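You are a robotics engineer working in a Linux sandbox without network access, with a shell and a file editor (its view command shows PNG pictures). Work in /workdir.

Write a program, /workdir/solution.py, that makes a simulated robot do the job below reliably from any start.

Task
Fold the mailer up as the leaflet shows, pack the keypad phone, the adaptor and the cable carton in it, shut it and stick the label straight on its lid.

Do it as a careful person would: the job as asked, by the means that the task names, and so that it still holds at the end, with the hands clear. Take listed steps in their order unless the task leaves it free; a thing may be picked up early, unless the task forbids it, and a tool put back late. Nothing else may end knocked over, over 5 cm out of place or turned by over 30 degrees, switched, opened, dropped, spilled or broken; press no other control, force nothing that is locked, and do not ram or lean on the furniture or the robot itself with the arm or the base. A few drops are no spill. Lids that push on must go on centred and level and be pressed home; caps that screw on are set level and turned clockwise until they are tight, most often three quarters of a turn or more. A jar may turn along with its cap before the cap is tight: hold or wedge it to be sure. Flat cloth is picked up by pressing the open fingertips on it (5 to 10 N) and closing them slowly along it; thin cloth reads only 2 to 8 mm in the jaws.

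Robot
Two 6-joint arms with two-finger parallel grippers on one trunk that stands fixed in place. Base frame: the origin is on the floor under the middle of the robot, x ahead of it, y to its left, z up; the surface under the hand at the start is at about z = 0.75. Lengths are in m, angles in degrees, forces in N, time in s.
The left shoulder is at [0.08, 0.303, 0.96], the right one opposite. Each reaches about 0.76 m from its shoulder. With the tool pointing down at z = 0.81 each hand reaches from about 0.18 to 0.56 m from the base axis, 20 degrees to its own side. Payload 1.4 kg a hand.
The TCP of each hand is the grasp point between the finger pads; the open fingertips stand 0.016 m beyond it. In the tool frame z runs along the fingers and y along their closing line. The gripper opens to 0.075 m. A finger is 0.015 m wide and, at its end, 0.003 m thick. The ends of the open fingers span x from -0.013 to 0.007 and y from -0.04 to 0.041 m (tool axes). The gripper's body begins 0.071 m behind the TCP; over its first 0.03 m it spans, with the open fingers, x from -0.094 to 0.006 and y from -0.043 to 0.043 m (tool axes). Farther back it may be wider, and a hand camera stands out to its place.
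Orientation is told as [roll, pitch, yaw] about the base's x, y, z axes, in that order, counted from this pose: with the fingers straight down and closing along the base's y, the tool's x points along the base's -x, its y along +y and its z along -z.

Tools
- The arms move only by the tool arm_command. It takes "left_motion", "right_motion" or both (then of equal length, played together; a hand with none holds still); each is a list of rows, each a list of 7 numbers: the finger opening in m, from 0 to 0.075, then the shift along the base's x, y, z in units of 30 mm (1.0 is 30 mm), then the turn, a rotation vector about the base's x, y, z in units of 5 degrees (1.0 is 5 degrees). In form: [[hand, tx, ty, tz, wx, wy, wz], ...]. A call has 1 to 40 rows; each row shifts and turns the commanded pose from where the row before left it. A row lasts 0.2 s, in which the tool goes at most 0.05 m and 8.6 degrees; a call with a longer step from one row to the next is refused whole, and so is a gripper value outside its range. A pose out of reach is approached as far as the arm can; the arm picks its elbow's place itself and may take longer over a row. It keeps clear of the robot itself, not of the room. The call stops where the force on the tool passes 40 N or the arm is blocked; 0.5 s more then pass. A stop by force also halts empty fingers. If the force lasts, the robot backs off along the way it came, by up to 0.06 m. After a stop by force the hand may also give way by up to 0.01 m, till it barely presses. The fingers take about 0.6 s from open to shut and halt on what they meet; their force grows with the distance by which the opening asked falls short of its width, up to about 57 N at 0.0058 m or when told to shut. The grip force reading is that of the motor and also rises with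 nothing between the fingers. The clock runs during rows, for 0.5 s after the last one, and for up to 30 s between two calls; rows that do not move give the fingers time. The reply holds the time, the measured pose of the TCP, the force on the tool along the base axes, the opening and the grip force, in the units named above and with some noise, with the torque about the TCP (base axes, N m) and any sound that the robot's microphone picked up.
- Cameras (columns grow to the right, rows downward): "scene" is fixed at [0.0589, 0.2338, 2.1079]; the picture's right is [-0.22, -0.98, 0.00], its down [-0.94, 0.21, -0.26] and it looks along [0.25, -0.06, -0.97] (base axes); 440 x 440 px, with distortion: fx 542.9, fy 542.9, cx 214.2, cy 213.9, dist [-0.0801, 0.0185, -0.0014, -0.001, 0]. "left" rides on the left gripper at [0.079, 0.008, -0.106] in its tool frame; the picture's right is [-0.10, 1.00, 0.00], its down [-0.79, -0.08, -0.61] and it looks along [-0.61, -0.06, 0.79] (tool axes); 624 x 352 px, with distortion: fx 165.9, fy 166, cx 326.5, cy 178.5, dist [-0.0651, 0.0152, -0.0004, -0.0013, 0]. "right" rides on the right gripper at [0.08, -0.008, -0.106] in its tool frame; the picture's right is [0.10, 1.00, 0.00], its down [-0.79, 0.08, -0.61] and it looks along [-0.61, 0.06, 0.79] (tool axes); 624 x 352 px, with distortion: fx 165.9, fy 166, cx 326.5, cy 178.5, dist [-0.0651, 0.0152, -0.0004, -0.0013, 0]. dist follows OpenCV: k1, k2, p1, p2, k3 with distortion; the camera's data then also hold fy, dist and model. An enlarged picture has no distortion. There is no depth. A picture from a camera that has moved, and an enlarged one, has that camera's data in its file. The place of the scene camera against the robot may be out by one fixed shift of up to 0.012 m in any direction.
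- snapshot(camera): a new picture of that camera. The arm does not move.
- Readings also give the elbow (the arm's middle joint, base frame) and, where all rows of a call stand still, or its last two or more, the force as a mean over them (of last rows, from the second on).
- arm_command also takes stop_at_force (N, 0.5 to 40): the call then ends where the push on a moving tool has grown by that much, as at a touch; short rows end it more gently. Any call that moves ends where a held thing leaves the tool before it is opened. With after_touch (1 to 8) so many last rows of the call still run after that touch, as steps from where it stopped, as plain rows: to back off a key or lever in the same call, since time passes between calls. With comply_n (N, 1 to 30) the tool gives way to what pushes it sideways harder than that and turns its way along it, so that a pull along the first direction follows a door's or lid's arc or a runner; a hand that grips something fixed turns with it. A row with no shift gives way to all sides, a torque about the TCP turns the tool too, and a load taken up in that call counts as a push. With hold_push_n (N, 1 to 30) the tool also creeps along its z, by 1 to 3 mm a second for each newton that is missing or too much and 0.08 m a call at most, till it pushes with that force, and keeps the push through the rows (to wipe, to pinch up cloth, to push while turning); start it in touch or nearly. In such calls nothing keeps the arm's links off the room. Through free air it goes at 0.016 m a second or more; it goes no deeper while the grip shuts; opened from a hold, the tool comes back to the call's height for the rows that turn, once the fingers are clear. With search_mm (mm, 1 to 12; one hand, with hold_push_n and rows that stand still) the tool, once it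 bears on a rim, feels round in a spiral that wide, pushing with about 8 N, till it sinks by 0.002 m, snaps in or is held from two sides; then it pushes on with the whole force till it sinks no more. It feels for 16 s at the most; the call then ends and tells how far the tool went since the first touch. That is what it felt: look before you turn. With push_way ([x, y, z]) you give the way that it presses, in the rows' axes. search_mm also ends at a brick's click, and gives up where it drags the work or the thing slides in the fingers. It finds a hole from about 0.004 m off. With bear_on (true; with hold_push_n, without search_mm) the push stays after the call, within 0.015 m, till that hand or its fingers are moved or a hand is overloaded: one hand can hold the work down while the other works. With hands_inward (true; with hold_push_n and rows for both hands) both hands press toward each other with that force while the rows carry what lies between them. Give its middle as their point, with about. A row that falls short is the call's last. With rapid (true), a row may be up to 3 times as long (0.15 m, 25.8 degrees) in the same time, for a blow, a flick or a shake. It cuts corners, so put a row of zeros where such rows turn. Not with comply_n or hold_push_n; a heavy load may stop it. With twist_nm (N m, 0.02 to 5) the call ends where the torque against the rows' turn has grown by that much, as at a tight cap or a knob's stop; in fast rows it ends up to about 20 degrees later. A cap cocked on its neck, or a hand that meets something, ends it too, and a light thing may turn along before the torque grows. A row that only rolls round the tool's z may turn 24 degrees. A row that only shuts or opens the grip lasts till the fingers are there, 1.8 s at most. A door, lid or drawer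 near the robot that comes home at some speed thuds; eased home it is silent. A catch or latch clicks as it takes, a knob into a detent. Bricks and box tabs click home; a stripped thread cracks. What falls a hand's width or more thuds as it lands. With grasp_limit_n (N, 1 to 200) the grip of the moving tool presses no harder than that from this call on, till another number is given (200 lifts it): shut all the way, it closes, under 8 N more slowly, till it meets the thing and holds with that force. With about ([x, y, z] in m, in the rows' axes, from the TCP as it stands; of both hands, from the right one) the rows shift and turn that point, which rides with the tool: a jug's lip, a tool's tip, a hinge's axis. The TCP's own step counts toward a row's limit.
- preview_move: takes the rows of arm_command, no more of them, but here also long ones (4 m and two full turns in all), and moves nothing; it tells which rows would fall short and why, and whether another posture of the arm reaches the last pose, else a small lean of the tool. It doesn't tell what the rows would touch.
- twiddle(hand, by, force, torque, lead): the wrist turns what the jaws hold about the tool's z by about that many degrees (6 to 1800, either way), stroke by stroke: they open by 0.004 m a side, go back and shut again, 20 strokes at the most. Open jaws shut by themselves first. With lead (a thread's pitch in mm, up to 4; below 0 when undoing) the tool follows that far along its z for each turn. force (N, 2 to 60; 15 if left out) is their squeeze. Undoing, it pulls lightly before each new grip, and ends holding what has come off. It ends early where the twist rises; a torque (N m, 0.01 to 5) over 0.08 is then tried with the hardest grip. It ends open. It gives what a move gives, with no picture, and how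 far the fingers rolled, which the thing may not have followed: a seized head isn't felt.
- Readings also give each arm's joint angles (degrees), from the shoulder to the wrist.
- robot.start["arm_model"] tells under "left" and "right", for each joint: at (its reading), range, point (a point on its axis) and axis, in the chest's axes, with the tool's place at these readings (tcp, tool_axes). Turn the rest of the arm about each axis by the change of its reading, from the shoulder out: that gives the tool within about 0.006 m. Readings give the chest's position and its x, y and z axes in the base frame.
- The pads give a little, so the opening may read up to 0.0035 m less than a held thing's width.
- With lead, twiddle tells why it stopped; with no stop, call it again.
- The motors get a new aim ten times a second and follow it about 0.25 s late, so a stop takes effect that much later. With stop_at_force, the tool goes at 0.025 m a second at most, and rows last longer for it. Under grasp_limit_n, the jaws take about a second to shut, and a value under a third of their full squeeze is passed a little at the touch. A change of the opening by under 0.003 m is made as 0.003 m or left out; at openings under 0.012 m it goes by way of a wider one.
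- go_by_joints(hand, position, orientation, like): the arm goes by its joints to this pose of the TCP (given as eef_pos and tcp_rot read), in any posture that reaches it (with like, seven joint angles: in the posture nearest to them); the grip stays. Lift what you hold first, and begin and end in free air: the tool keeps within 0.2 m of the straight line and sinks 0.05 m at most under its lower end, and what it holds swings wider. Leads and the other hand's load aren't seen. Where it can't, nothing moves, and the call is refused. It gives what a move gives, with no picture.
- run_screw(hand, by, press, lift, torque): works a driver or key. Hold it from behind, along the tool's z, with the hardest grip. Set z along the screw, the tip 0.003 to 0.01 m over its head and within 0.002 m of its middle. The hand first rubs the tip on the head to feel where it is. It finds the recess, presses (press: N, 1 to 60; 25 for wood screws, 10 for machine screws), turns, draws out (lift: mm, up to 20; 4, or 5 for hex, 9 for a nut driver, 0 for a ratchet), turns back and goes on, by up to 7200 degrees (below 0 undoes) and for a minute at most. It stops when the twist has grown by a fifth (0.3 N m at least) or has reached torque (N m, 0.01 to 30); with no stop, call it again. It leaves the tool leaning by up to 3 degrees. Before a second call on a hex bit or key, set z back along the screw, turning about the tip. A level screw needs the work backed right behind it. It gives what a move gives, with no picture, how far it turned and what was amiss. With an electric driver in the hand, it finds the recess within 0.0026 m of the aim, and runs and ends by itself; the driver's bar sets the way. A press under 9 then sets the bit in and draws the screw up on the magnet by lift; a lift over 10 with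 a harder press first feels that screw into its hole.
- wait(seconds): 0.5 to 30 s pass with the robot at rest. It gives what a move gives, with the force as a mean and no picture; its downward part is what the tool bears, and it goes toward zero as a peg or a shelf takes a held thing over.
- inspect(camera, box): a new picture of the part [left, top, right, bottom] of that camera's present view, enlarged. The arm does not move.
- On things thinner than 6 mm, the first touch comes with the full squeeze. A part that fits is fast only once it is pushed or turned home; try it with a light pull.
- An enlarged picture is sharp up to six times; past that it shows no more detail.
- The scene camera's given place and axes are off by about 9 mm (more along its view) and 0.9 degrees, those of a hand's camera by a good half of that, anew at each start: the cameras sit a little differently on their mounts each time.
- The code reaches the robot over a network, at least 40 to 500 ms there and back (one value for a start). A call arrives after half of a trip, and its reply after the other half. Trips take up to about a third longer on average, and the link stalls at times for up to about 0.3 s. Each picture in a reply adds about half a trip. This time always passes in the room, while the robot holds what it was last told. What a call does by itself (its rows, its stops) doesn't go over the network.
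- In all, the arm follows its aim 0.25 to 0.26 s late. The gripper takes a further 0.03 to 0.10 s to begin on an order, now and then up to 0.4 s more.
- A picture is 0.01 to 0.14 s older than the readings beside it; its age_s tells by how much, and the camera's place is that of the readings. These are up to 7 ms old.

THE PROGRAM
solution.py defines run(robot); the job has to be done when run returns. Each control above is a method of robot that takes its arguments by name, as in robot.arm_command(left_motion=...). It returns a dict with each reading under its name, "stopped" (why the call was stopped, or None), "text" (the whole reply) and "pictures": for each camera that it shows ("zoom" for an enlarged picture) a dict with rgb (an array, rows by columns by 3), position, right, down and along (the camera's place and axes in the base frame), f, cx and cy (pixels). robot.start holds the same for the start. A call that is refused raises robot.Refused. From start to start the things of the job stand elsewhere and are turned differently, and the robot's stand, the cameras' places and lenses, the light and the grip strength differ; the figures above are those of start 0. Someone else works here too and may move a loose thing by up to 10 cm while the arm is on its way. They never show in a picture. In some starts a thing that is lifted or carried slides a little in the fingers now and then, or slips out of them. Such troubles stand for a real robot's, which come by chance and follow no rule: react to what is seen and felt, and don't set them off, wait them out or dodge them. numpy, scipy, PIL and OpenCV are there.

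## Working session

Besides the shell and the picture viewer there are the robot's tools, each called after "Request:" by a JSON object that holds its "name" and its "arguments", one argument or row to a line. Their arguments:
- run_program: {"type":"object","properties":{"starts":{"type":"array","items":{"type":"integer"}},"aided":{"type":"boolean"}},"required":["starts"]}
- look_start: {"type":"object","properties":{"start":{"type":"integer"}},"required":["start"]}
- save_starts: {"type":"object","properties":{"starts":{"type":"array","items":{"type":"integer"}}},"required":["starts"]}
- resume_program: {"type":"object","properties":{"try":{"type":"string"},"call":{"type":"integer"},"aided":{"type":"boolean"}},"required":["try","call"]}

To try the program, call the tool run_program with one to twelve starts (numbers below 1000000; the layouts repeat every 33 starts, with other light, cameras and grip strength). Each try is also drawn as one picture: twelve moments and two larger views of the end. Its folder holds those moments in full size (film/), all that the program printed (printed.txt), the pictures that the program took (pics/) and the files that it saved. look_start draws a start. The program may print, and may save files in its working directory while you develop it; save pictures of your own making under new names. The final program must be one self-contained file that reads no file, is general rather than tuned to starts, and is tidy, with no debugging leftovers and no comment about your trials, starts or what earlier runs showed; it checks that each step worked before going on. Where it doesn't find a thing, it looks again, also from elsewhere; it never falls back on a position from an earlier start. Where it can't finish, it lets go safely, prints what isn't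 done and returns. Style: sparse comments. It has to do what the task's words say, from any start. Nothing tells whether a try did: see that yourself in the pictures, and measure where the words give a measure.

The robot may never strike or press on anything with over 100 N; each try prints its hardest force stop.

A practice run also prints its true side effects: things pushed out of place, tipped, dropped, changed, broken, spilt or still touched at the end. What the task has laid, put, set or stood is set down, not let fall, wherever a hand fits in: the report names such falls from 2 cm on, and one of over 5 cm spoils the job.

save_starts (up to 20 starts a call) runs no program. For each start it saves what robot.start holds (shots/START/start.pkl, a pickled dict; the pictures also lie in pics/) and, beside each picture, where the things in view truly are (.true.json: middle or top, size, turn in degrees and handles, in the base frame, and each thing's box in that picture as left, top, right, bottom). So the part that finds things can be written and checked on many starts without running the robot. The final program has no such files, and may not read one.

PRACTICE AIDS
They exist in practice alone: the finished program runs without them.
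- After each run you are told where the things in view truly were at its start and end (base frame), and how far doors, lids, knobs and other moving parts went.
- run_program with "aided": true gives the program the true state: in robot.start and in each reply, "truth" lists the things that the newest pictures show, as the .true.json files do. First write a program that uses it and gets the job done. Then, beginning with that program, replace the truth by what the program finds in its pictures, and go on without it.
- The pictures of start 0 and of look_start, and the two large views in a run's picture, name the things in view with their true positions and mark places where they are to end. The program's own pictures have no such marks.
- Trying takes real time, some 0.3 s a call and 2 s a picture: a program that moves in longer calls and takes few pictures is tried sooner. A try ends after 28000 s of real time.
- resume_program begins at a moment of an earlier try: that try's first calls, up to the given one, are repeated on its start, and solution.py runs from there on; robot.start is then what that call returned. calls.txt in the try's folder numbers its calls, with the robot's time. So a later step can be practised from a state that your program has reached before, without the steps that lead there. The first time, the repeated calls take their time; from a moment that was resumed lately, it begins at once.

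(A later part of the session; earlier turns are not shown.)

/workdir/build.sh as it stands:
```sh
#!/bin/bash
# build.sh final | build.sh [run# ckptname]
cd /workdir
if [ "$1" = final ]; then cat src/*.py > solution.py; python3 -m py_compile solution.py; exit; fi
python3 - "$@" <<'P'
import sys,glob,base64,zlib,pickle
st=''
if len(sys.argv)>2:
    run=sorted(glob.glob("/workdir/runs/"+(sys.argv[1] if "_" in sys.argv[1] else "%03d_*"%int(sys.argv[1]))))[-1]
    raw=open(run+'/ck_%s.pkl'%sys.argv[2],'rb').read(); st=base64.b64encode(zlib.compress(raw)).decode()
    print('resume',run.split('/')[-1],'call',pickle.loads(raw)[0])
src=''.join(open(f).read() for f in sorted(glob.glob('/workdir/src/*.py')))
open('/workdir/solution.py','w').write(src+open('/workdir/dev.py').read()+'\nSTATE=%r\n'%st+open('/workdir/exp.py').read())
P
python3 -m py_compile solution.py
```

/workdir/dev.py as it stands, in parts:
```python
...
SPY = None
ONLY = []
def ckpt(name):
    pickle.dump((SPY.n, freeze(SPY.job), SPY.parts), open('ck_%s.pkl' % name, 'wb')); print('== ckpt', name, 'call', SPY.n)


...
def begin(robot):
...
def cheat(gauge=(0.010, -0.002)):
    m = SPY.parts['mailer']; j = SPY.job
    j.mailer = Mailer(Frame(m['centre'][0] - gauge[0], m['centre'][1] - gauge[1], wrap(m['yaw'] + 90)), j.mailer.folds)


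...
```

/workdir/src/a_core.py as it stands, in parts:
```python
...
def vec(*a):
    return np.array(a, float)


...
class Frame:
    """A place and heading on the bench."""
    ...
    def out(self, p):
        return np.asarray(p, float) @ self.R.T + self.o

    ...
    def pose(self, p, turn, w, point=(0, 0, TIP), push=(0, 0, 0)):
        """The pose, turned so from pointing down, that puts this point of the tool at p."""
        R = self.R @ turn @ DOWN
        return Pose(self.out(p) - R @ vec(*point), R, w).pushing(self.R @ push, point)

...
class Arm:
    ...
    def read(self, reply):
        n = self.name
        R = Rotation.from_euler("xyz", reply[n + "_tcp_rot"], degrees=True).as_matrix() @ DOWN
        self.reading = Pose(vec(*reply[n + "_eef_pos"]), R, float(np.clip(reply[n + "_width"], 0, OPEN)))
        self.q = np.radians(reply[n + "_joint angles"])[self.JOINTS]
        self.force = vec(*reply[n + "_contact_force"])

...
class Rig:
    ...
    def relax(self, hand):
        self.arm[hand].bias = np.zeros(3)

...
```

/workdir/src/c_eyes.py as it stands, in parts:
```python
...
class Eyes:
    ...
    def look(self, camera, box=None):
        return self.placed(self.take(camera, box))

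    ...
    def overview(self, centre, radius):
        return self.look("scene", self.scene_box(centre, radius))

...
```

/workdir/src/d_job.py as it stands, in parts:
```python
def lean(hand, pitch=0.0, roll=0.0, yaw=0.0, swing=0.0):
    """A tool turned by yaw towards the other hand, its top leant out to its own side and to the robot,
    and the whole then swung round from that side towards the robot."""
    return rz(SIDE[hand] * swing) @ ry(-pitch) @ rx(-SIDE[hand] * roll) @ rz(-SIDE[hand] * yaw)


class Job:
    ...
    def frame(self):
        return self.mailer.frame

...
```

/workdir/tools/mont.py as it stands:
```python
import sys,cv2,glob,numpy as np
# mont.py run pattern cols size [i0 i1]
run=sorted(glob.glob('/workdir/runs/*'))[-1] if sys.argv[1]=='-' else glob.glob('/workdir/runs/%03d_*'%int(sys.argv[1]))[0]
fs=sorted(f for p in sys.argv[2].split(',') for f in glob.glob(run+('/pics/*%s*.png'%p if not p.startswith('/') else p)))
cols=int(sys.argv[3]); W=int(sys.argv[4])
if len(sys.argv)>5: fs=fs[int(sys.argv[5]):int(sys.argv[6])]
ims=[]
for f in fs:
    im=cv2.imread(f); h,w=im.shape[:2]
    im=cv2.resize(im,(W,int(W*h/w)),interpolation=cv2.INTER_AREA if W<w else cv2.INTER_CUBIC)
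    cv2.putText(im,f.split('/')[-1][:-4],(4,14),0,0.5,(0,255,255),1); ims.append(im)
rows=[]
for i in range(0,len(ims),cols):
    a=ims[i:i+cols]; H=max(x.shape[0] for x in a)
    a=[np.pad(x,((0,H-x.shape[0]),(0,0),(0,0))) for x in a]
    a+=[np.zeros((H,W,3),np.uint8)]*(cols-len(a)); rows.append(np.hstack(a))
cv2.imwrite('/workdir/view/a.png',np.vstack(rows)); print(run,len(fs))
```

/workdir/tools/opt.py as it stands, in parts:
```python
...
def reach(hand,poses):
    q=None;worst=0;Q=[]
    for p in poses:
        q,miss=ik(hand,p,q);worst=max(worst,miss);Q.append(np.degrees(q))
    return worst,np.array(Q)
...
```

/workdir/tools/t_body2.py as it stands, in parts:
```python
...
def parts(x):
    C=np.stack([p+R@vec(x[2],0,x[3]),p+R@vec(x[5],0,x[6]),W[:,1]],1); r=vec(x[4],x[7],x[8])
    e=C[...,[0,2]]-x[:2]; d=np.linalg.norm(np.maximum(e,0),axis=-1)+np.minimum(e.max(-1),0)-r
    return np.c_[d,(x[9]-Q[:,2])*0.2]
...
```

```bash
cd /workdir; cat > src/h_label.py <<'P'


LABEL = vec(0.064, 0.09)
FEEDER = 0.075
LID = 0.0665


class Labeller(Shutter):
    def on_label(self, frame, z, w=0.0, back=0.0, pitch=57):
        """The right fingers on the near edge of a label that lies at this height."""
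        return frame.pose((0.008 - LABEL[0] / 2 - back, 0.012, z), lean("right", pitch, 40, -90), w)

    def peel_label(self, label):
        move, follow = self.rig.move, self.rig.follow
        move(0.04, 7.5, right=self.on_label(label, FEEDER + 0.06, 0.03, 0.035))
        follow("right", [self.on_label(label, FEEDER + 0.003, 0.03, 0.025)], 0.02, 0)
        follow("right", [self.on_label(label, FEEDER, 0.026)], 0.01, 1)
        move(0.008, rest=3, right=self.on_label(label, FEEDER))
        self.rig.relax("right")
P
cat > exp.py <<'P'
def lab(t=''):
    l=SPY.parts['label']; print(t,'   label',l)
def run(robot):
    j=begin(robot); ONLY[:]=['lid']
    cheat((.011,-.004)); L=Frame(.544-.011,-.313+.004,-16); j.label=L
    j.peel_label(L); lab()
    c=L.out((0,0,.08))
    j.eyes.overview(c,.1); j.eyes.look('right')
    for z,b in ((.008,0),(.02,-.002),(.035,0),(.05,.005),(.07,.02)):
        j.rig.move(.008,right=j.on_label(L,FEEDER+z,0,b)); lab(); j.eyes.look('right')
    j.eyes.overview(c,.12); ckpt('peeled')
P
./build.sh 68 shut
```

```text
resume 068_start22 call 361
```

Request:
{"name": "resume_program", "arguments": {
  "try": "068_start22",
  "call": 361,
  "aided": true
}}

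```text
start 22: the program ran to its end; ended at 662 s after 18 calls; force stops 0; side effects: mp label is still touched; picture: runs/069_start22/film.png
truly, at the start (base frame, m): mailer middle [0.383, -0.005, 0.751], turned -96.0 degrees; keypad phone middle [0.407, 0.303, 0.758], turned 165.0 degrees; mailer inside top [0.387, -0.005, 0.753], turned -96.0 degrees; adaptor middle [0.557, 0.204, 0.761], turned -84.0 degrees; cable carton middle [0.68, 0.129, 0.759], turned 166.0 degrees; label middle [0.544, -0.313, 0.825], turned -106.0 degrees; mailer right front ear middle [0.287, -0.111, 0.751], turned to -0.0 degrees (shut 90.0, open 0.0); mailer right outer wall middle [0.369, -0.132, 0.751], turned to -0.0 degrees (shut 90.0, open 0.0); mailer right wall top middle [0.365, -0.166, 0.751], turned to 0.0 degrees (shut 90.0, open 0.0); mailer front wall middle [0.299, 0.005, 0.751], turned to -0.0 degrees (shut 90.0, open 0.0); mailer right inner wall middle [0.361, -0.2, 0.751], turned to 0.0 degrees (shut 90.0, open 0.0); mailer right back ear middle [0.454, -0.13, 0.751], turned to 0.0 degrees (shut 90.0, open 0.0); mailer back wall middle [0.468, -0.014, 0.751], turned to -0.0 degrees (shut 90.0, open 0.0); mailer left front ear middle [0.313, 0.12, 0.751], turned to -0.0 degrees (shut 90.0, open 0.0); mailer left wall top middle [0.401, 0.157, 0.751], turned to 0.0 degrees (shut 90.0, open 0.0); mailer left inner wall middle [0.405, 0.191, 0.751], turned to 0.0 degrees (shut 90.0, open 0.0)
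truly, at the end (base frame, m): mailer middle [0.4, 0.098, 0.751], turned -91.0 degrees; keypad phone middle [0.407, 0.303, 0.758], turned 165.0 degrees; adaptor middle [0.557, 0.204, 0.761], turned -84.0 degrees; cable carton middle [0.68, 0.129, 0.759], turned 166.0 degrees; label middle [0.513, -0.312, 0.833], turned -106.0 degrees; label feeder middle [0.559, -0.326, 0.787], turned -106.0 degrees; blue lead middle [0.403, 0.513, 0.752]; green lead middle [0.403, 0.401, 0.752]; blue plug middle [0.511, 0.489, 0.755], turned -90.0 degrees; green plug middle [0.512, 0.425, 0.756], turned -90.0 degrees; mailer right wall top middle [0.398, 0.005, 0.815], turned to 83.6 degrees (shut 90.0, open 0.0); blue plug middle [0.51, 0.537, 0.754], turned -90.0 degrees; mailer right inner wall middle [0.398, 0.009, 0.784], turned to 95.7 degrees (shut 90.0, open 0.0); green plug middle [0.512, 0.377, 0.756], turned -90.0 degrees; mailer right lid wing middle [0.4, 0.014, 0.789], turned to 91.7 degrees (shut 90.0, open 0.0); mailer left wall top middle [0.401, 0.191, 0.815], turned to 84.3 degrees (shut 90.0, open 0.0)
truly, parts that move: mailer right front ear turns from 90 (shut) to 0 (open) degrees: -0 at the start, -0 to 89.5 on the way, 89.5 at the end; mailer right outer wall turns from 90 (shut) to 0 (open) degrees: -0 at the start, -0 to 89.6 on the way, 89.6 at the end; mailer right wall top turns from 90 (shut) to 0 (open) degrees: 0 at the start, 0 to 83.6 on the way, 83.6 at the end; mailer front wall turns from 90 (shut) to 0 (open) degrees: -0 at the start, -0 to 89.4 on the way, 89.3 at the end; mailer right inner wall turns from 90 (shut) to 0 (open) degrees: 0 at the start, 0 to 95.7 on the way, 95.7 at the end; mailer right back ear turns from 90 (shut) to 0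 (open) degrees: 0 at the start, 0 to 0 on the way, 0 at the end; mailer back wall turns from 90 (shut) to 0 (open) degrees: -0 at the start, -0 to 91.2 on the way, 91 at the end; mailer left front ear turns from 90 (shut) to 0 (open) degrees: -0 at the start, -0 to 89.5 on the way, 89.5 at the end
362 peel_labe+2 R[100 -379 135] F[0 -1 1] w30 m[11 -4 1] 0 rlwg=92
363 follow+5 R[112 -384 79] F[-2 0 2] w30 m[11 -4 1] 0 rlwg=92
364 follow+5 R[107 -383 77] F[0 1 1] w30 m[11 -4 1] 0 rlwg=92
365 follow+5 R[133 -390 75] F[-1 0 1] w27 m[11 -4 1] 0 rlwg=92
366 peel_labe+5 R[133 -389 86] F[-3 -2 2] w0 m[11 -4 1] 0 rlwg=92
    label {'name': 'label', 'centre': [0.545, -0.313, 0.831], 'size': [0.09, 0.064, 0.0], 'yaw': -106.0, 'tilt': 0, 'foot_top_z': [0.825, 0.837]}
369 run+7 R[133 -389 87] F[-1 -2 -1] w0 m[11 -4 1] 0 rlwg=92
    label {'name': 'label', 'centre': [0.545, -0.313, 0.831], 'size': [0.09, 0.064, 0.0], 'yaw': -106.0, 'tilt': 0, 'foot_top_z': [0.825, 0.837]}
371 run+7 R[133 -389 89] F[1 -1 -3] w0 m[11 -4 1] 0 rlwg=92
    label {'name': 'label', 'centre': [0.546, -0.313, 0.831], 'size': [0.09, 0.064, 0.0], 'yaw': -106.0, 'tilt': 0, 'foot_top_z': [0.825, 0.838]}
373 run+7 R[133 -391 90] F[7 1 -8] w0 m[11 -4 1] 0 rlwg=92
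    label {'name': 'label', 'centre': [0.546, -0.313, 0.832], 'size': [0.09, 0.064, 0.0], 'yaw': -106.0, 'tilt': 0, 'foot_top_z': [0.825, 0.839]}
375 run+7 R[125 -392 91] F[9 0 -11] w0 m[11 -4 1] 0 rlwg=92
    label {'name': 'label', 'centre': [0.537, -0.313, 0.832], 'size': [0.09, 0.064, 0.0], 'yaw': -106.0, 'tilt': 0, 'foot_top_z': [0.825, 0.839]}
377 run+7 R[102 -391 94] F[10 -1 -16] w0 m[11 -4 1] 0 rlwg=92
    label {'name': 'label', 'centre': [0.513, -0.312, 0.833], 'size': [0.09, 0.064, 0.0], 'yaw': -106.0, 'tilt': 0, 'foot_top_z': [0.825, 0.841]}
== ckpt peeled call 379
```

```bash
cd /workdir; ls runs/069_start22/pics; python3 tools/mont.py 69 '*.png' 3 520
```

```text
425_zoom.json
425_zoom.png
432_zoom.json
432_zoom.png
433_right.json
433_right.png
435_right.json
435_right.png
437_right.json
437_right.png
439_right.json
439_right.png
441_right.json
441_right.png
443_right.json
443_right.png
444_zoom.json
444_zoom.pngTraceback (most recent call last):
  File "/workdir/tools/mont.py", line 17, in <module>
    cv2.imwrite('/workdir/view/a.png',np.vstack(rows)); print(run,len(fs))
                                      ~~~~~~~~~^^^^^^
    return _nx.concatenate(arrs, 0, dtype=dtype, casting=casting)
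           ~~~~~~~~~~~~~~~^^^^^^^^^^^^^^^^^^^^^^^^^^^^^^^^^^^^^^^
ValueError: need at least one array to concatenate
```

View /workdir/view/a.png

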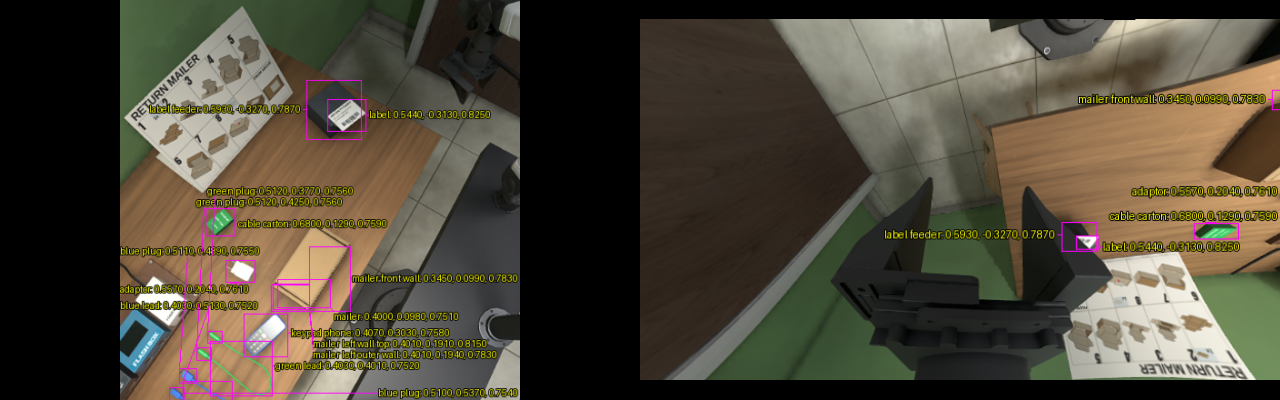

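View /workdir/runs/069_start22/film.png

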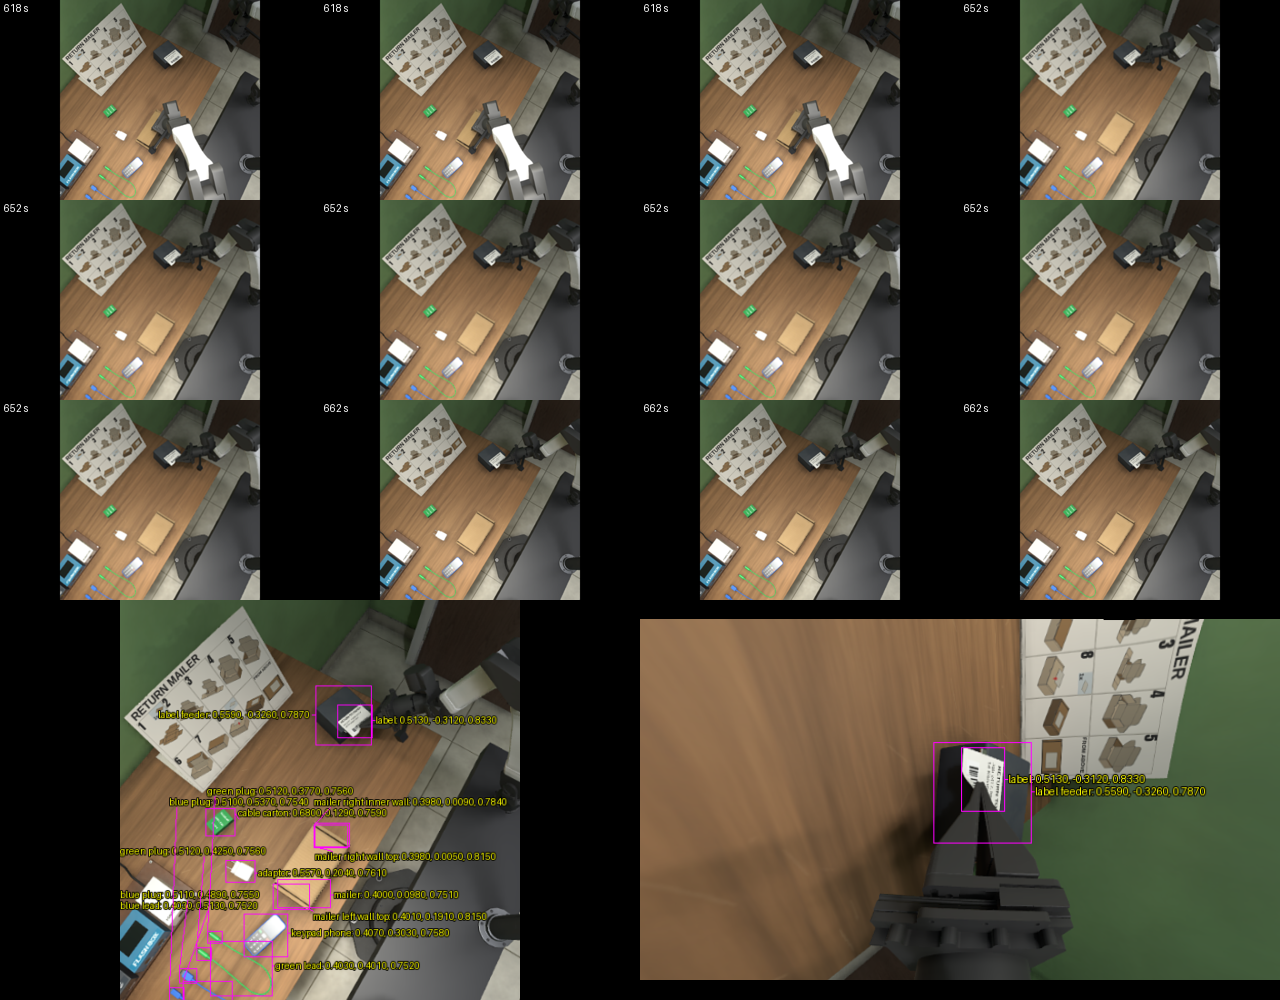

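```bash
cd /workdir; cat tools/mont.py; python3 - <<'P'
import cv2,numpy as np
d='runs/069_start22/pics/'
a=[cv2.resize(cv2.imread(d+n),(600,600)) for n in ('432_zoom.png','444_zoom.png')]
b=[cv2.resize(cv2.imread(d+n)[100:250,250:400],(400,400),interpolation=cv2.INTER_CUBIC) for n in ('433_right.png','439_right.png','443_right.png')]
cv2.imwrite('view/a.png',np.vstack([np.hstack(a),np.hstack(b)]))
P
```

```text
import sys,cv2,glob,numpy as np
# mont.py run pattern cols size [i0 i1]
run=sorted(glob.glob('/workdir/runs/*'))[-1] if sys.argv[1]=='-' else glob.glob('/workdir/runs/%03d_*'%int(sys.argv[1]))[0]
fs=sorted(f for p in sys.argv[2].split(',') for f in glob.glob(run+('/pics/*%s*.png'%p if not p.startswith('/') else p)))
cols=int(sys.argv[3]); W=int(sys.argv[4])
if len(sys.argv)>5: fs=fs[int(sys.argv[5]):int(sys.argv[6])]
ims=[]
for f in fs:
    im=cv2.imread(f); h,w=im.shape[:2]
    im=cv2.resize(im,(W,int(W*h/w)),interpolation=cv2.INTER_AREA if W<w else cv2.INTER_CUBIC)
    cv2.putText(im,f.split('/')[-1][:-4],(4,14),0,0.5,(0,255,255),1); ims.append(im)
rows=[]
for i in range(0,len(ims),cols):
    a=ims[i:i+cols]; H=max(x.shape[0] for x in a)
    a=[np.pad(x,((0,H-x.shape[0]),(0,0),(0,0))) for x in a]
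    a+=[np.zeros((H,W,3),np.uint8)]*(cols-len(a)); rows.append(np.hstack(a))
cv2.imwrite('/workdir/view/a.png',np.vstack(rows)); print(run,len(fs))
```

View /workdir/view/a.png

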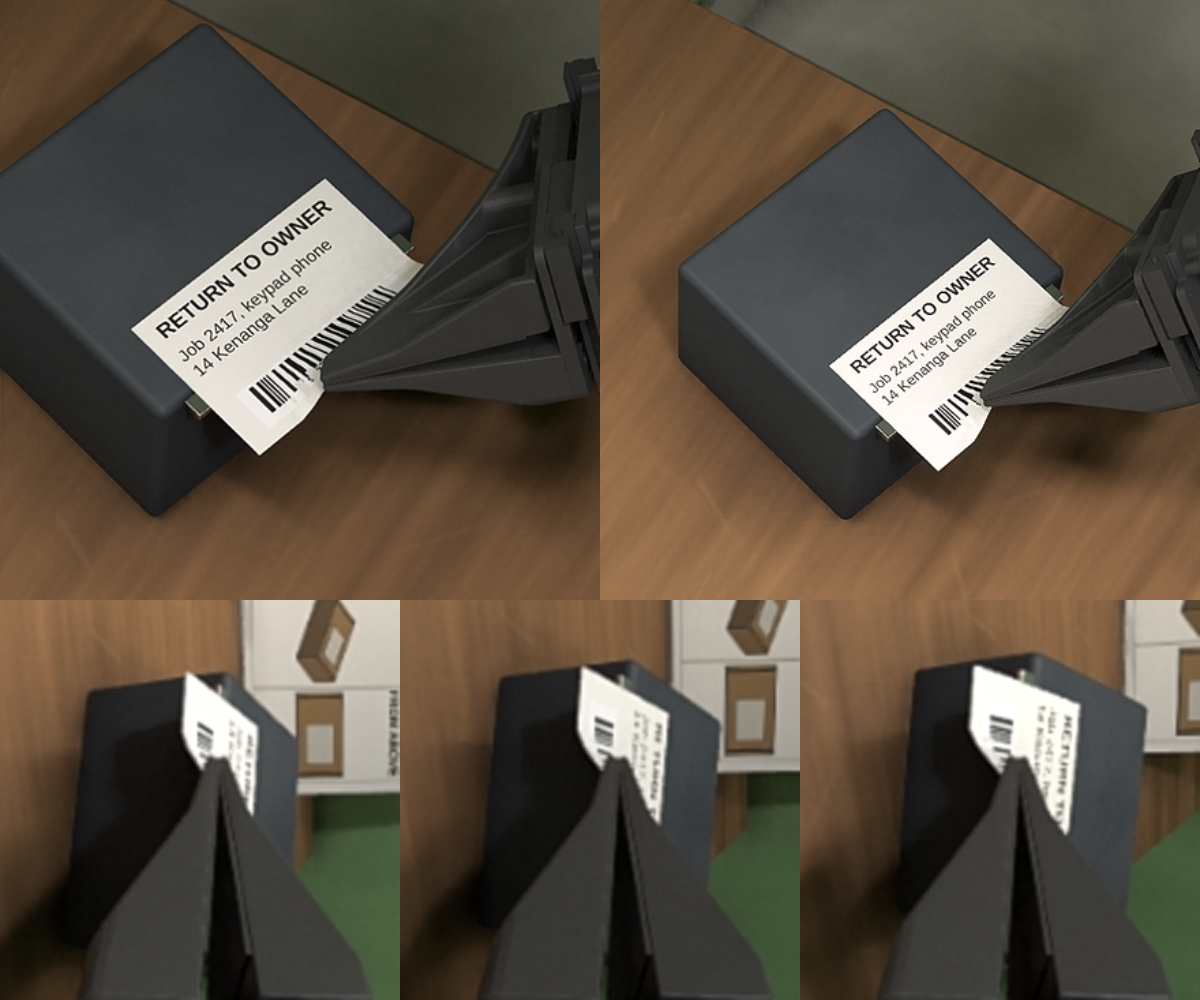

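```bash
cd /workdir; cat > exp.py <<'P'
def lab(t=''):
    l=SPY.parts['label']; print(t,'   label',l['centre'],l['yaw'],l['tilt'],l['foot_top_z'],SPY.parts.get('label feeder',{}).get('centre'))
def run(robot):
    j=begin(robot); ONLY[:]=['zzz']
    cheat((.011,-.004)); L=Frame(.544-.011,-.313+.004,-16); j.label=L
    move,follow=j.rig.move,j.rig.follow; Z=FEEDER+.008; c=L.out((0,0,.08)); box=(270,110,400,220)
    move(0.04, 7.5, right=j.on_label(L, Z + 0.06, 0.024, 0.04))
    follow("right", [j.on_label(L, Z, 0.024, 0.03)], 0.02, 0); j.eyes.look('right',box)
    follow("right", [j.on_label(L, Z, 0.02,.002)], 0.01, 1); lab(); j.eyes.look('right',box); ckpt('at')
    move(0.004, rest=3, right=j.on_label(L, Z,0,.002)); lab(); j.eyes.look('right',box)
    for z,b in ((.006,0),(.014,-.005),(.024,-.01),(.036,-.016),(.05,-.022),(.07,-.026)):
        j.rig.move(.008,right=j.on_label(L,Z+z,0,b)); lab()
        if z in (.014,.036,.07): j.eyes.look('right',box)
    j.eyes.overview(c,.12); ckpt('peeled')
P
./build.sh 68 shut
```

```text
resume 068_start22 call 361
```

Request:
{"name": "resume_program", "arguments": {
  "try": "068_start22",
  "call": 361,
  "aided": true
}}

```text
start 22: the program ran to its end; ended at 664 s after 19 calls; force stops 0; side effects: mp label is still touched; picture: runs/070_start22/film.png
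truly, at the start (base frame, m): mailer middle [0.383, -0.005, 0.751], turned -96.0 degrees; keypad phone middle [0.407, 0.303, 0.758], turned 165.0 degrees; mailer inside top [0.387, -0.005, 0.753], turned -96.0 degrees; adaptor middle [0.557, 0.204, 0.761], turned -84.0 degrees; cable carton middle [0.68, 0.129, 0.759], turned 166.0 degrees; label middle [0.544, -0.313, 0.825], turned -106.0 degrees; mailer right front ear middle [0.287, -0.111, 0.751], turned to -0.0 degrees (shut 90.0, open 0.0); mailer right outer wall middle [0.369, -0.132, 0.751], turned to -0.0 degrees (shut 90.0, open 0.0); mailer right wall top middle [0.365, -0.166, 0.751], turned to 0.0 degrees (shut 90.0, open 0.0); mailer front wall middle [0.299, 0.005, 0.751], turned to -0.0 degrees (shut 90.0, open 0.0); mailer right inner wall middle [0.361, -0.2, 0.751], turned to 0.0 degrees (shut 90.0, open 0.0); mailer right back ear middle [0.454, -0.13, 0.751], turned to 0.0 degrees (shut 90.0, open 0.0); mailer back wall middle [0.468, -0.014, 0.751], turned to -0.0 degrees (shut 90.0, open 0.0); mailer left front ear middle [0.313, 0.12, 0.751], turned to -0.0 degrees (shut 90.0, open 0.0); mailer left wall top middle [0.401, 0.157, 0.751], turned to 0.0 degrees (shut 90.0, open 0.0); mailer left inner wall middle [0.405, 0.191, 0.751], turned to 0.0 degrees (shut 90.0, open 0.0)
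truly, at the end (base frame, m): mailer middle [0.4, 0.098, 0.751], turned -91.0 degrees; keypad phone middle [0.407, 0.303, 0.758], turned 165.0 degrees; adaptor middle [0.557, 0.204, 0.761], turned -84.0 degrees; cable carton middle [0.68, 0.129, 0.759], turned 166.0 degrees; label middle [0.543, -0.314, 0.834], turned -105.0 degrees; label feeder middle [0.592, -0.327, 0.787], turned -105.0 degrees; blue lead middle [0.403, 0.513, 0.752]; green lead middle [0.403, 0.401, 0.752]; blue plug middle [0.511, 0.489, 0.755], turned -90.0 degrees; green plug middle [0.512, 0.425, 0.756], turned -90.0 degrees; blue plug middle [0.51, 0.537, 0.754], turned -90.0 degrees; green plug middle [0.512, 0.377, 0.756], turned -90.0 degrees; mailer right wall top middle [0.398, 0.005, 0.815], turned to 83.6 degrees (shut 90.0, open 0.0); mailer right outer wall middle [0.398, 0.002, 0.783], turned to 89.6 degrees (shut 90.0, open 0.0); yellow plug middle [0.514, 0.599, 0.755], turned -90.0 degrees; mailer right inner wall middle [0.398, 0.009, 0.784], turned to 95.7 degrees (shut 90.0, open 0.0)
truly, parts that move: mailer right front ear turns from 90 (shut) to 0 (open) degrees: -0 at the start, -0 to 89.5 on the way, 89.5 at the end; mailer right outer wall turns from 90 (shut) to 0 (open) degrees: -0 at the start, -0 to 89.6 on the way, 89.6 at the end; mailer right wall top turns from 90 (shut) to 0 (open) degrees: 0 at the start, 0 to 83.6 on the way, 83.6 at the end; mailer front wall turns from 90 (shut) to 0 (open) degrees: -0 at the start, -0 to -0 on the way, -0 at the end; mailer right inner wall turns from 90 (shut) to 0 (open) degrees: 0 at the start, 0 to 95.7 on the way, 95.7 at the end; mailer right back ear turns from 90 (shut) to 0 (open) degrees: 0 at the start,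 0 to 0 on the way, 0 at the end; mailer back wall turns from 90 (shut) to 0 (open) degrees: -0 at the start, -0 to -0 on the way, -0 at the end; mailer left front ear turns from 90 (shut) to 0 (open) degrees: -0 at the start, -0 to 89.5 on the way, 89.5 at the end
362 run+4 R[95 -378 142] F[0 -1 2] w24 m[11 -4 1] 0 
363 follow+5 R[105 -381 83] F[-2 0 2] w24 m[11 -4 1] 0 
364 follow+5 R[103 -382 83] F[2 0 0] w24 m[11 -4 1] 0 
366 follow+5 R[132 -390 84] F[-1 1 1] w21 m[11 -4 1] 0 
367 follow+5 R[130 -390 83] F[1 1 1] w21 m[11 -4 1] 0 
    label [0.544, -0.313, 0.825] -106.0 0 [0.825, 0.826] [0.593, -0.327, 0.787]
== ckpt at call 368
369 run+7 R[129 -390 88] F[0 0 2] w0 m[11 -4 1] 0 
    label [0.544, -0.313, 0.831] -106.0 0 [0.825, 0.837] [0.593, -0.327, 0.787]
371 run+9 R[130 -390 90] F[5 2 -5] w0 m[11 -4 1] 0 
    label [0.544, -0.313, 0.831] -106.0 0 [0.825, 0.837] [0.593, -0.327, 0.787]
372 run+9 R[131 -389 91] F[-3 0 -2] w0 m[11 -4 1] 0 
    label [0.544, -0.313, 0.832] -106.0 0 [0.825, 0.838] [0.593, -0.327, 0.787]
374 run+9 R[132 -390 93] F[1 1 -5] w0 m[11 -4 1] 0 
    label [0.544, -0.313, 0.832] -106.0 0 [0.825, 0.839] [0.593, -0.327, 0.787]
375 run+9 R[133 -390 95] F[-1 2 -5] w0 m[11 -4 1] 0 
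    label [0.544, -0.313, 0.833] -106.0 0 [0.825, 0.84] [0.593, -0.327, 0.787]
377 run+9 R[134 -390 96] F[0 2 -7] w0 m[11 -4 1] 0 
    label [0.544, -0.313, 0.833] -106.0 0 [0.825, 0.841] [0.593, -0.327, 0.787]
378 run+9 R[133 -392 98] F[2 2 -13] w0 m[11 -4 1] 0 
    label [0.543, -0.314, 0.834] -105.0 0 [0.825, 0.842] [0.592, -0.327, 0.787]
== ckpt peeled call 380
```

```bash
cd /workdir; python3 tools/mont.py 70 zoom 3 520 1 9
```

```text
/workdir/runs/070_start22 7
```

View /workdir/view/a.png

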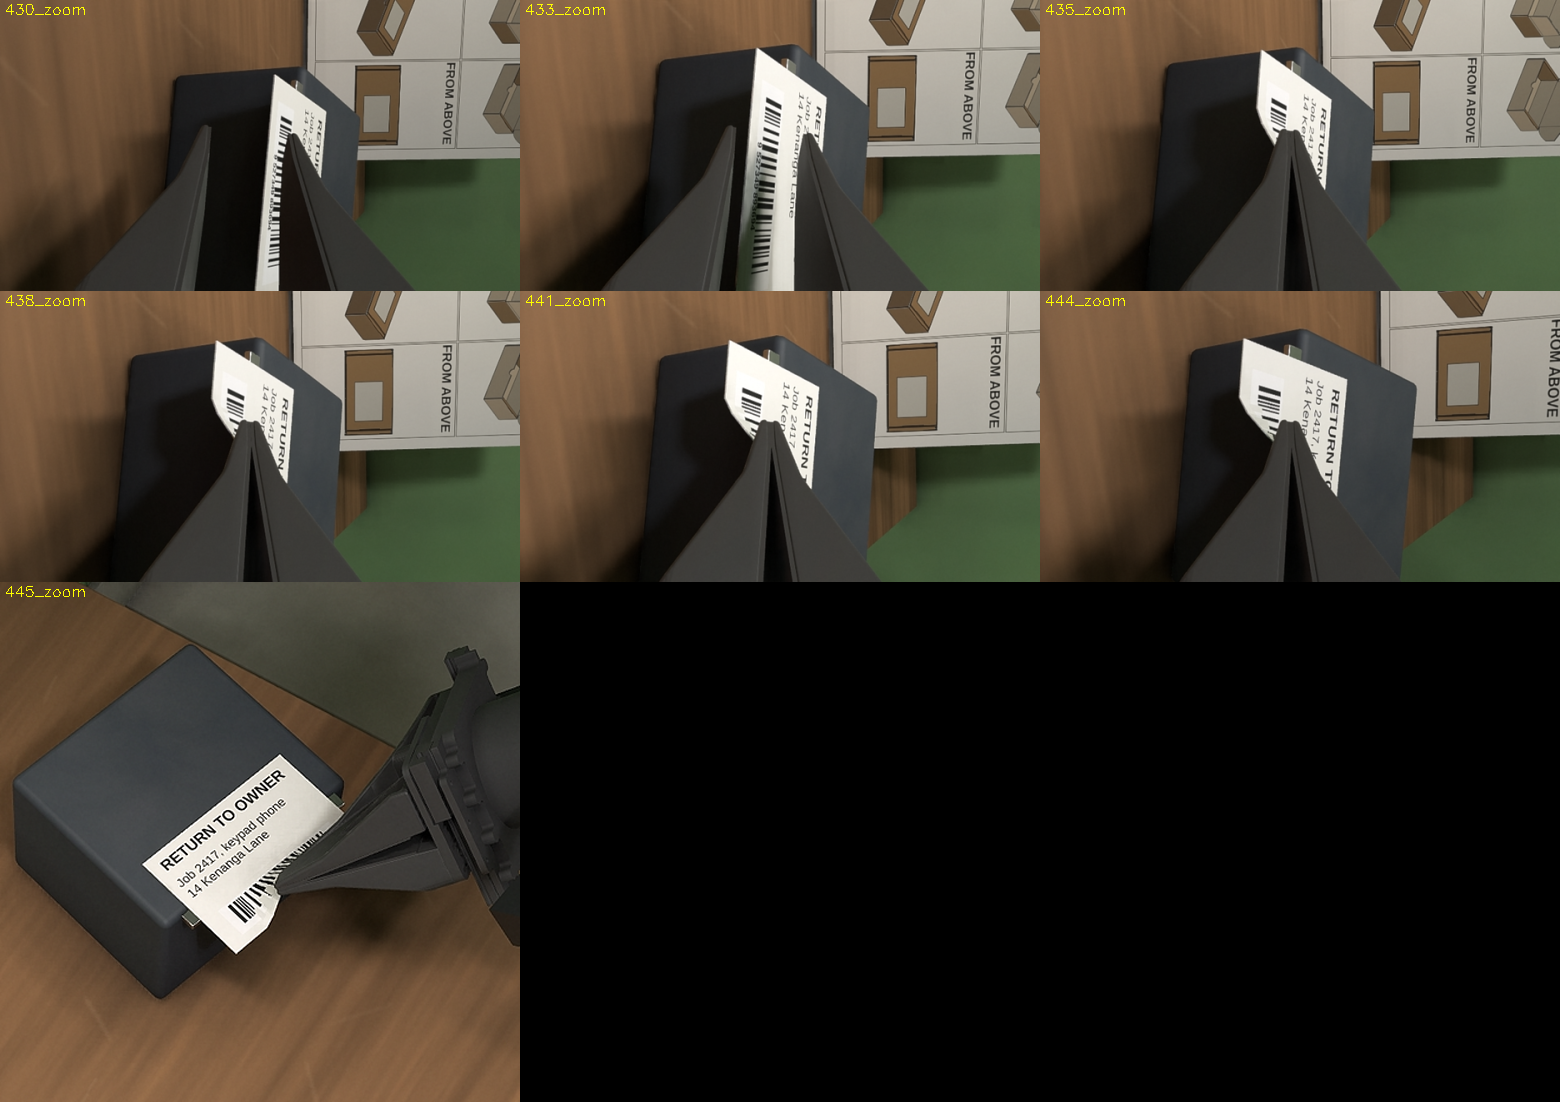

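```bash
cd /workdir; cat > exp.py <<'P'
def lab(t=''):
    l=SPY.parts['label']; print(t,'   label',l['centre'],l['yaw'],l['tilt'],l['foot_top_z'],SPY.parts.get('label feeder',{}).get('centre'),j_.rig.reply['right_grasp_force'],j_.rig.reply['right_width'])
def run(robot):
    global j_
    j=j_=begin(robot); ONLY[:]=['zzz']
    L=j.label
    move,follow=j.rig.move,j.rig.follow; Z=FEEDER+.008; c=L.out((0,0,.08)); box=(270,110,400,220)
    move(0.004, rest=3, right=j.on_label(L, Z+.004,0,.002)); lab()
    for z,b,p in ((.014,-.004,45),(.022,-.012,30),(.028,-.025,15),(.034,-.04,5),(.04,-.055,0),(.05,-.07,0),(.07,-.08,0)):
        j.rig.move(.008,right=j.on_label(L,Z+z,0,b,p)); lab()
        if z in (.022,.034,.05,.07): j.eyes.look('right',box)
    j.eyes.overview(c,.12); ckpt('peeled')
P
./build.sh 70 at
```

```text
resume 070_start22 call 368
```

Request:
{"name": "resume_program", "arguments": {
  "try": "070_start22",
  "call": 368,
  "aided": true
}}

```text
start 22: the program ran to its end; ended at 666 s after 13 calls; force stops 0; side effects: none; picture: runs/071_start22/film.png
truly, at the start (base frame, m): mailer middle [0.383, -0.005, 0.751], turned -96.0 degrees; keypad phone middle [0.407, 0.303, 0.758], turned 165.0 degrees; mailer inside top [0.387, -0.005, 0.753], turned -96.0 degrees; adaptor middle [0.557, 0.204, 0.761], turned -84.0 degrees; cable carton middle [0.68, 0.129, 0.759], turned 166.0 degrees; label middle [0.544, -0.313, 0.825], turned -106.0 degrees; mailer right front ear middle [0.287, -0.111, 0.751], turned to -0.0 degrees (shut 90.0, open 0.0); mailer right outer wall middle [0.369, -0.132, 0.751], turned to -0.0 degrees (shut 90.0, open 0.0); mailer right wall top middle [0.365, -0.166, 0.751], turned to 0.0 degrees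 (shut 90.0, open 0.0); mailer front wall middle [0.299, 0.005, 0.751], turned to -0.0 degrees (shut 90.0, open 0.0); mailer right inner wall middle [0.361, -0.2, 0.751], turned to 0.0 degrees (shut 90.0, open 0.0); mailer right back ear middle [0.454, -0.13, 0.751], turned to 0.0 degrees (shut 90.0, open 0.0); mailer back wall middle [0.468, -0.014, 0.751], turned to -0.0 degrees (shut 90.0, open 0.0); mailer left front ear middle [0.313, 0.12, 0.751], turned to -0.0 degrees (shut 90.0, open 0.0); mailer left wall top middle [0.401, 0.157, 0.751], turned to 0.0 degrees (shut 90.0, open 0.0); mailer left inner wall middle [0.405, 0.191, 0.751], turned to 0.0 degrees (shut 90.0, open 0.0)
truly, at the end (base frame, m): mailer middle [0.4, 0.098, 0.751], turned -91.0 degrees; keypad phone middle [0.407, 0.303, 0.758], turned 165.0 degrees; adaptor middle [0.557, 0.204, 0.761], turned -84.0 degrees; cable carton middle [0.68, 0.129, 0.759], turned 166.0 degrees; label middle [0.544, -0.313, 0.825], turned -106.0 degrees; label feeder middle [0.593, -0.327, 0.787], turned -106.0 degrees; blue lead middle [0.403, 0.513, 0.752]; green lead middle [0.403, 0.401, 0.752]; blue plug middle [0.511, 0.489, 0.755], turned -90.0 degrees; green plug middle [0.512, 0.425, 0.756], turned -90.0 degrees; blue plug middle [0.51, 0.537, 0.754], turned -90.0 degrees; green plug middle [0.512, 0.377, 0.756], turned -90.0 degrees; yellow plug middle [0.514, 0.599, 0.755], turned -90.0 degrees; mailer leaflet middle [0.857, -0.129, 0.883], turned -94.0 degrees; mailer left wall top middle [0.401, 0.191, 0.815], turned to 84.3 degrees (shut 90.0, open 0.0); mailer left outer wall middle [0.401, 0.194, 0.783], turned to 89.6 degrees (shut 90.0, open 0.0)
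truly, parts that move: mailer right front ear turns from 90 (shut) to 0 (open) degrees: -0 at the start, -0 to -0 on the way, -0 at the end; mailer right outer wall turns from 90 (shut) to 0 (open) degrees: -0 at the start, -0 to 89.6 on the way, 89.6 at the end; mailer right wall top turns from 90 (shut) to 0 (open) degrees: 0 at the start, 0 to 83.6 on the way, 83.6 at the end; mailer front wall turns from 90 (shut) to 0 (open) degrees: -0 at the start, -0 to 89.3 on the way, 89.3 at the end; mailer right inner wall turns from 90 (shut) to 0 (open) degrees: 0 at the start, 0 to 95.7 on the way, 95.7 at the end; mailer right back ear turns from 90 (shut) to 0 (open) degrees: 0 at the start, 0 to 0 on the way, 0 at the end; mailer back wall turns from 90 (shut) to 0 (open) degrees: -0 at the start, -0 to -0 on the way, -0 at the end; mailer left front ear turns from 90 (shut) to 0 (open) degrees: -0 at the start, -0 to -0 on the way, -0 at the end
369 run+5 R[129 -389 90] F[2 -2 0] w0 m[11 -4 1] 0 
    label [0.544, -0.313, 0.831] -106.0 0 [0.825, 0.837] [0.593, -0.327, 0.787] 54.5 0.0
370 run+7 R[132 -389 95] F[1 1 -2] w0 m[11 -4 1] 0 
    label [0.544, -0.313, 0.833] -106.0 0 [0.825, 0.841] [0.593, -0.327, 0.787] 54.2 0.0
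371 run+7 R[137 -391 98] F[-1 2 -1] w0 m[11 -4 1] 0 
    label [0.544, -0.313, 0.835] -106.0 0 [0.825, 0.845] [0.593, -0.327, 0.787] 54.4 0.0
373 run+7 R[144 -393 101] F[-2 1 -1] w0 m[11 -4 1] 0 
    label [0.544, -0.313, 0.836] -106.0 0 [0.825, 0.847] [0.593, -0.327, 0.787] 54.0 0.0
374 run+7 R[165 -401 117] F[-3 2 1] w0 m[11 -4 1] 0 
    label [0.544, -0.313, 0.825] -106.0 0 [0.825, 0.826] [0.593, -0.327, 0.787] 43.3 0.0
376 run+7 R[178 -405 124] F[-4 2 1] w0 m[11 -4 1] 0 
    label [0.544, -0.313, 0.825] -106.0 0 [0.825, 0.826] [0.593, -0.327, 0.787] 42.7 0.0
377 run+7 R[193 -411 135] F[-3 3 0] w0 m[11 -4 1] 0 
    label [0.544, -0.313, 0.825] -106.0 0 [0.825, 0.826] [0.593, -0.327, 0.787] 43.3 0.0
379 run+7 R[192 -410 127] F[4 -2 0] w0 m[11 -4 1] 0 
    label [0.544, -0.313, 0.825] -106.0 0 [0.825, 0.826] [0.593, -0.327, 0.787] 43.2 0.0
== ckpt peeled call 381
```

```bash
cd /workdir; python3 tools/mont.py 71 zoom 3 520 1 9
```

```text
/workdir/runs/071_start22 5
```

View /workdir/view/a.png

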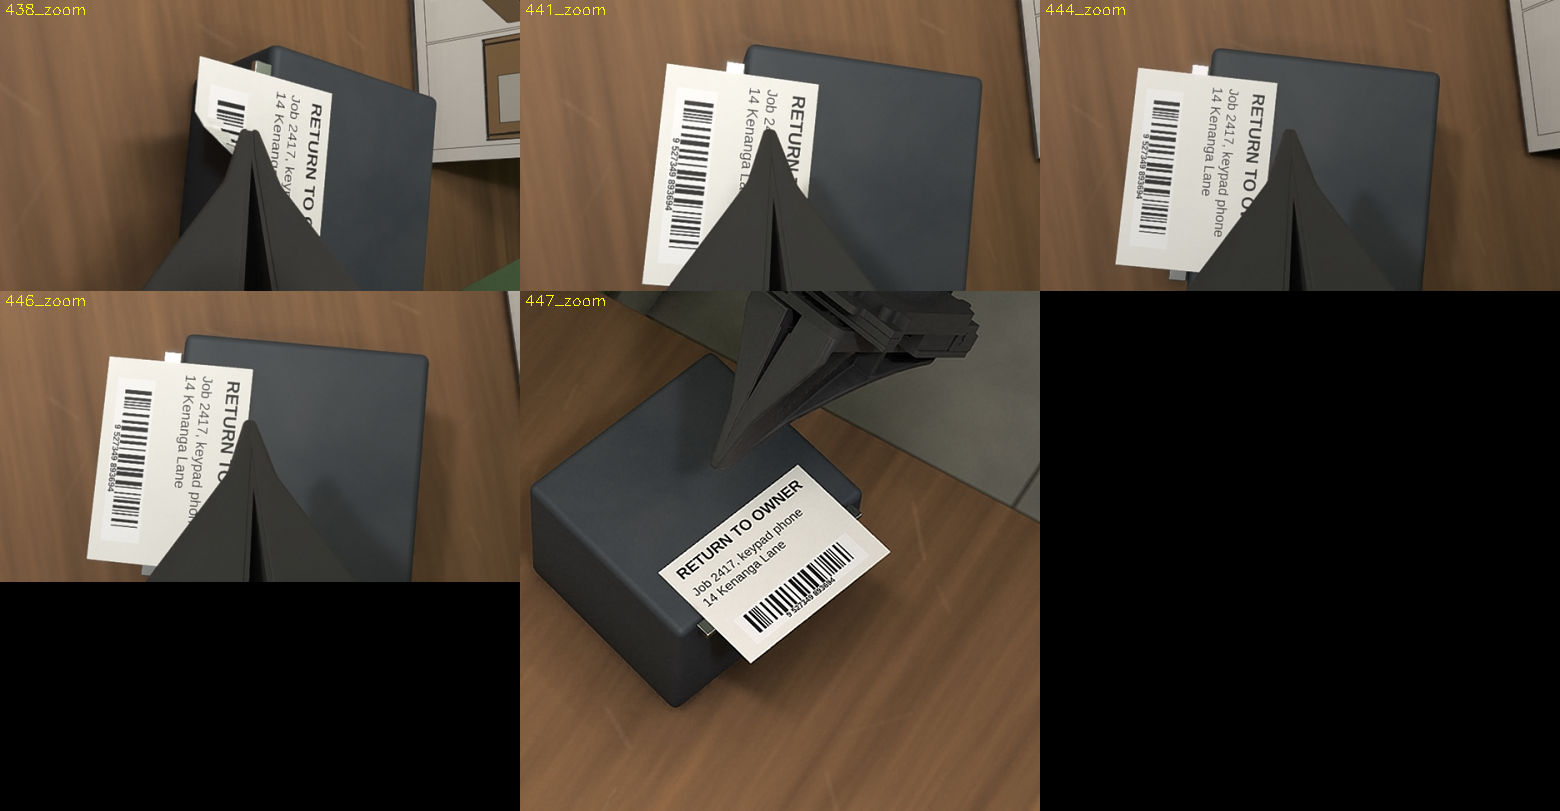

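```bash
cd /workdir; cat > /tmp/l3.py <<'P'
exec(open('/workdir/tools/opt.py').read())
f=Frame(.533,-.309,-16)
for pitch in (70,80,88):
  for roll,yaw in ((0,90),(0,-90),(-15,90),(15,-90),(20,-90),(30,-90)):
    ps=[f.pose((a,0,z),lean('right',pitch,roll,yaw),.02) for a,z in ((-.055,.085),(-.01,.073),(-.08,.1))]
    m,Q=reach('right',ps); print(pitch,roll,yaw,int(m*1e3),int(min(map(deck,ps))*1e3),Q[0].round(),Q[2].round())
P
python3 /tmp/l3.py
```

```text
70 0 90 0 136 [ 20.  35. 148. -69. 123. -76.] [ 23.  29. 153. -67. 126. -75.]
70 0 -90 0 166 [  3.  35. 158. -82. 107.  97.] [  5.  29. 164. -82. 109.  97.]
70 -15 90 0 129 [ 25.  38. 137. -52. 142. -69.] [ 28.  32. 142. -49. 144. -66.]
70 15 -90 0 160 [ -9.  38. 156. -85.  82.  93.] [ -8.  32. 163. -86.  83.  93.]
70 20 -90 0 153 [-12.  39. 155. -84.  74.  91.] [-11.  33. 161. -85.  74.  92.]
70 30 -90 0 140 [-18.  41. 150. -81.  59.  89.] [-18.  36. 157. -82.  58.  89.]
80 0 90 43 130 [ 21.  48. 149. -86. 126. -83.] [ 24.  44. 154. -86. 129. -82.]
80 0 -90 166 163 [  3.  50. 163. -86. 109.  93.] [  6.  46. 171. -86. 111.  94.]
80 -15 90 0 122 [ 25.  48. 138. -79. 145. -78.] [ 29.  43. 144. -78. 148. -77.]
80 15 -90 166 154 [ -8.  51. 161. -86.  83.  91.] [ -8.  47. 170. -86.  83.  91.]
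80 20 -90 147 146 [-12.  51. 158. -86.  74.  91.] [-11.  47. 167. -86.  75.  91.]
80 30 -90 100 133 [-18.  52. 151. -86.  58.  90.] [-18.  48. 159. -86.  58.  90.]
88 0 90 157 128 [ 21.  58. 151. -86. 127. -88.] [ 24.  55. 158. -86. 130. -88.]
88 0 -90 294 162 [  4.  59. 173. -86. 110.  91.] [  6.  60. 173. -86. 112.  91.]
88 -15 90 70 120 [ 26.  58. 137. -86. 147. -88.] [ 29.  54. 143. -86. 150. -87.]
88 15 -90 282 151 [ -8.  58. 173. -86.  83.  90.] [ -7.  59. 173. -86.  84.  90.]
88 20 -90 268 143 [-12.  58. 168. -86.  74.  90.] [-11.  57. 173. -86.  75.  90.]
88 30 -90 210 131 [-18.  59. 155. -86.  58.  90.] [-18.  56. 166. -86.  58.  90.]
```

```bash
cd /workdir; cat > exp.py <<'P'
def lab(t=''):
    l=SPY.parts['label']; print(t,'   label',l['centre'],l['yaw'],l['tilt'],l['foot_top_z'],SPY.parts.get('label feeder',{}).get('centre'),j_.rig.reply['right_grasp_force'],j_.rig.reply['right_width'])
def run(robot):
    global j_
    j=j_=begin(robot); ONLY[:]=['zzz']
    cheat((.011,-.004)); L=Frame(.544-.011,-.313+.004,-16); j.label=L
    move,follow=j.rig.move,j.rig.follow; Z=FEEDER+.006; c=L.out((0,0,.08)); box=(270,110,400,220)
    def at(z,w=0,b=0,p=70): return L.pose((-.032+.019-b,0,z),lean('right',p,0,-90),w)
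    move(0.04, 7.5, right=at(Z + 0.06, 0.03, 0.05))
    follow("right", [at(Z+.006, 0.03, 0.04)], 0.02, 0); j.eyes.look('right',box)
    follow("right", [at(Z, 0.028)], 0.01, 1); lab(); j.eyes.look('right',box);j.eyes.overview(c,.1); ckpt('at')
    move(0.004, rest=3, right=at(Z)); lab(); j.eyes.look('right',box); j.rig.relax('right')
    for z,b in ((.002,.008),(.005,.02),(.01,.035),(.015,.055)):
        j.rig.move(.008,right=at(Z+z,0,b)); lab()
    j.eyes.look('right',box);j.eyes.overview(c,.12); ckpt('peeled')
P
./build.sh 68 shut
```

```text
resume 068_start22 call 361
```

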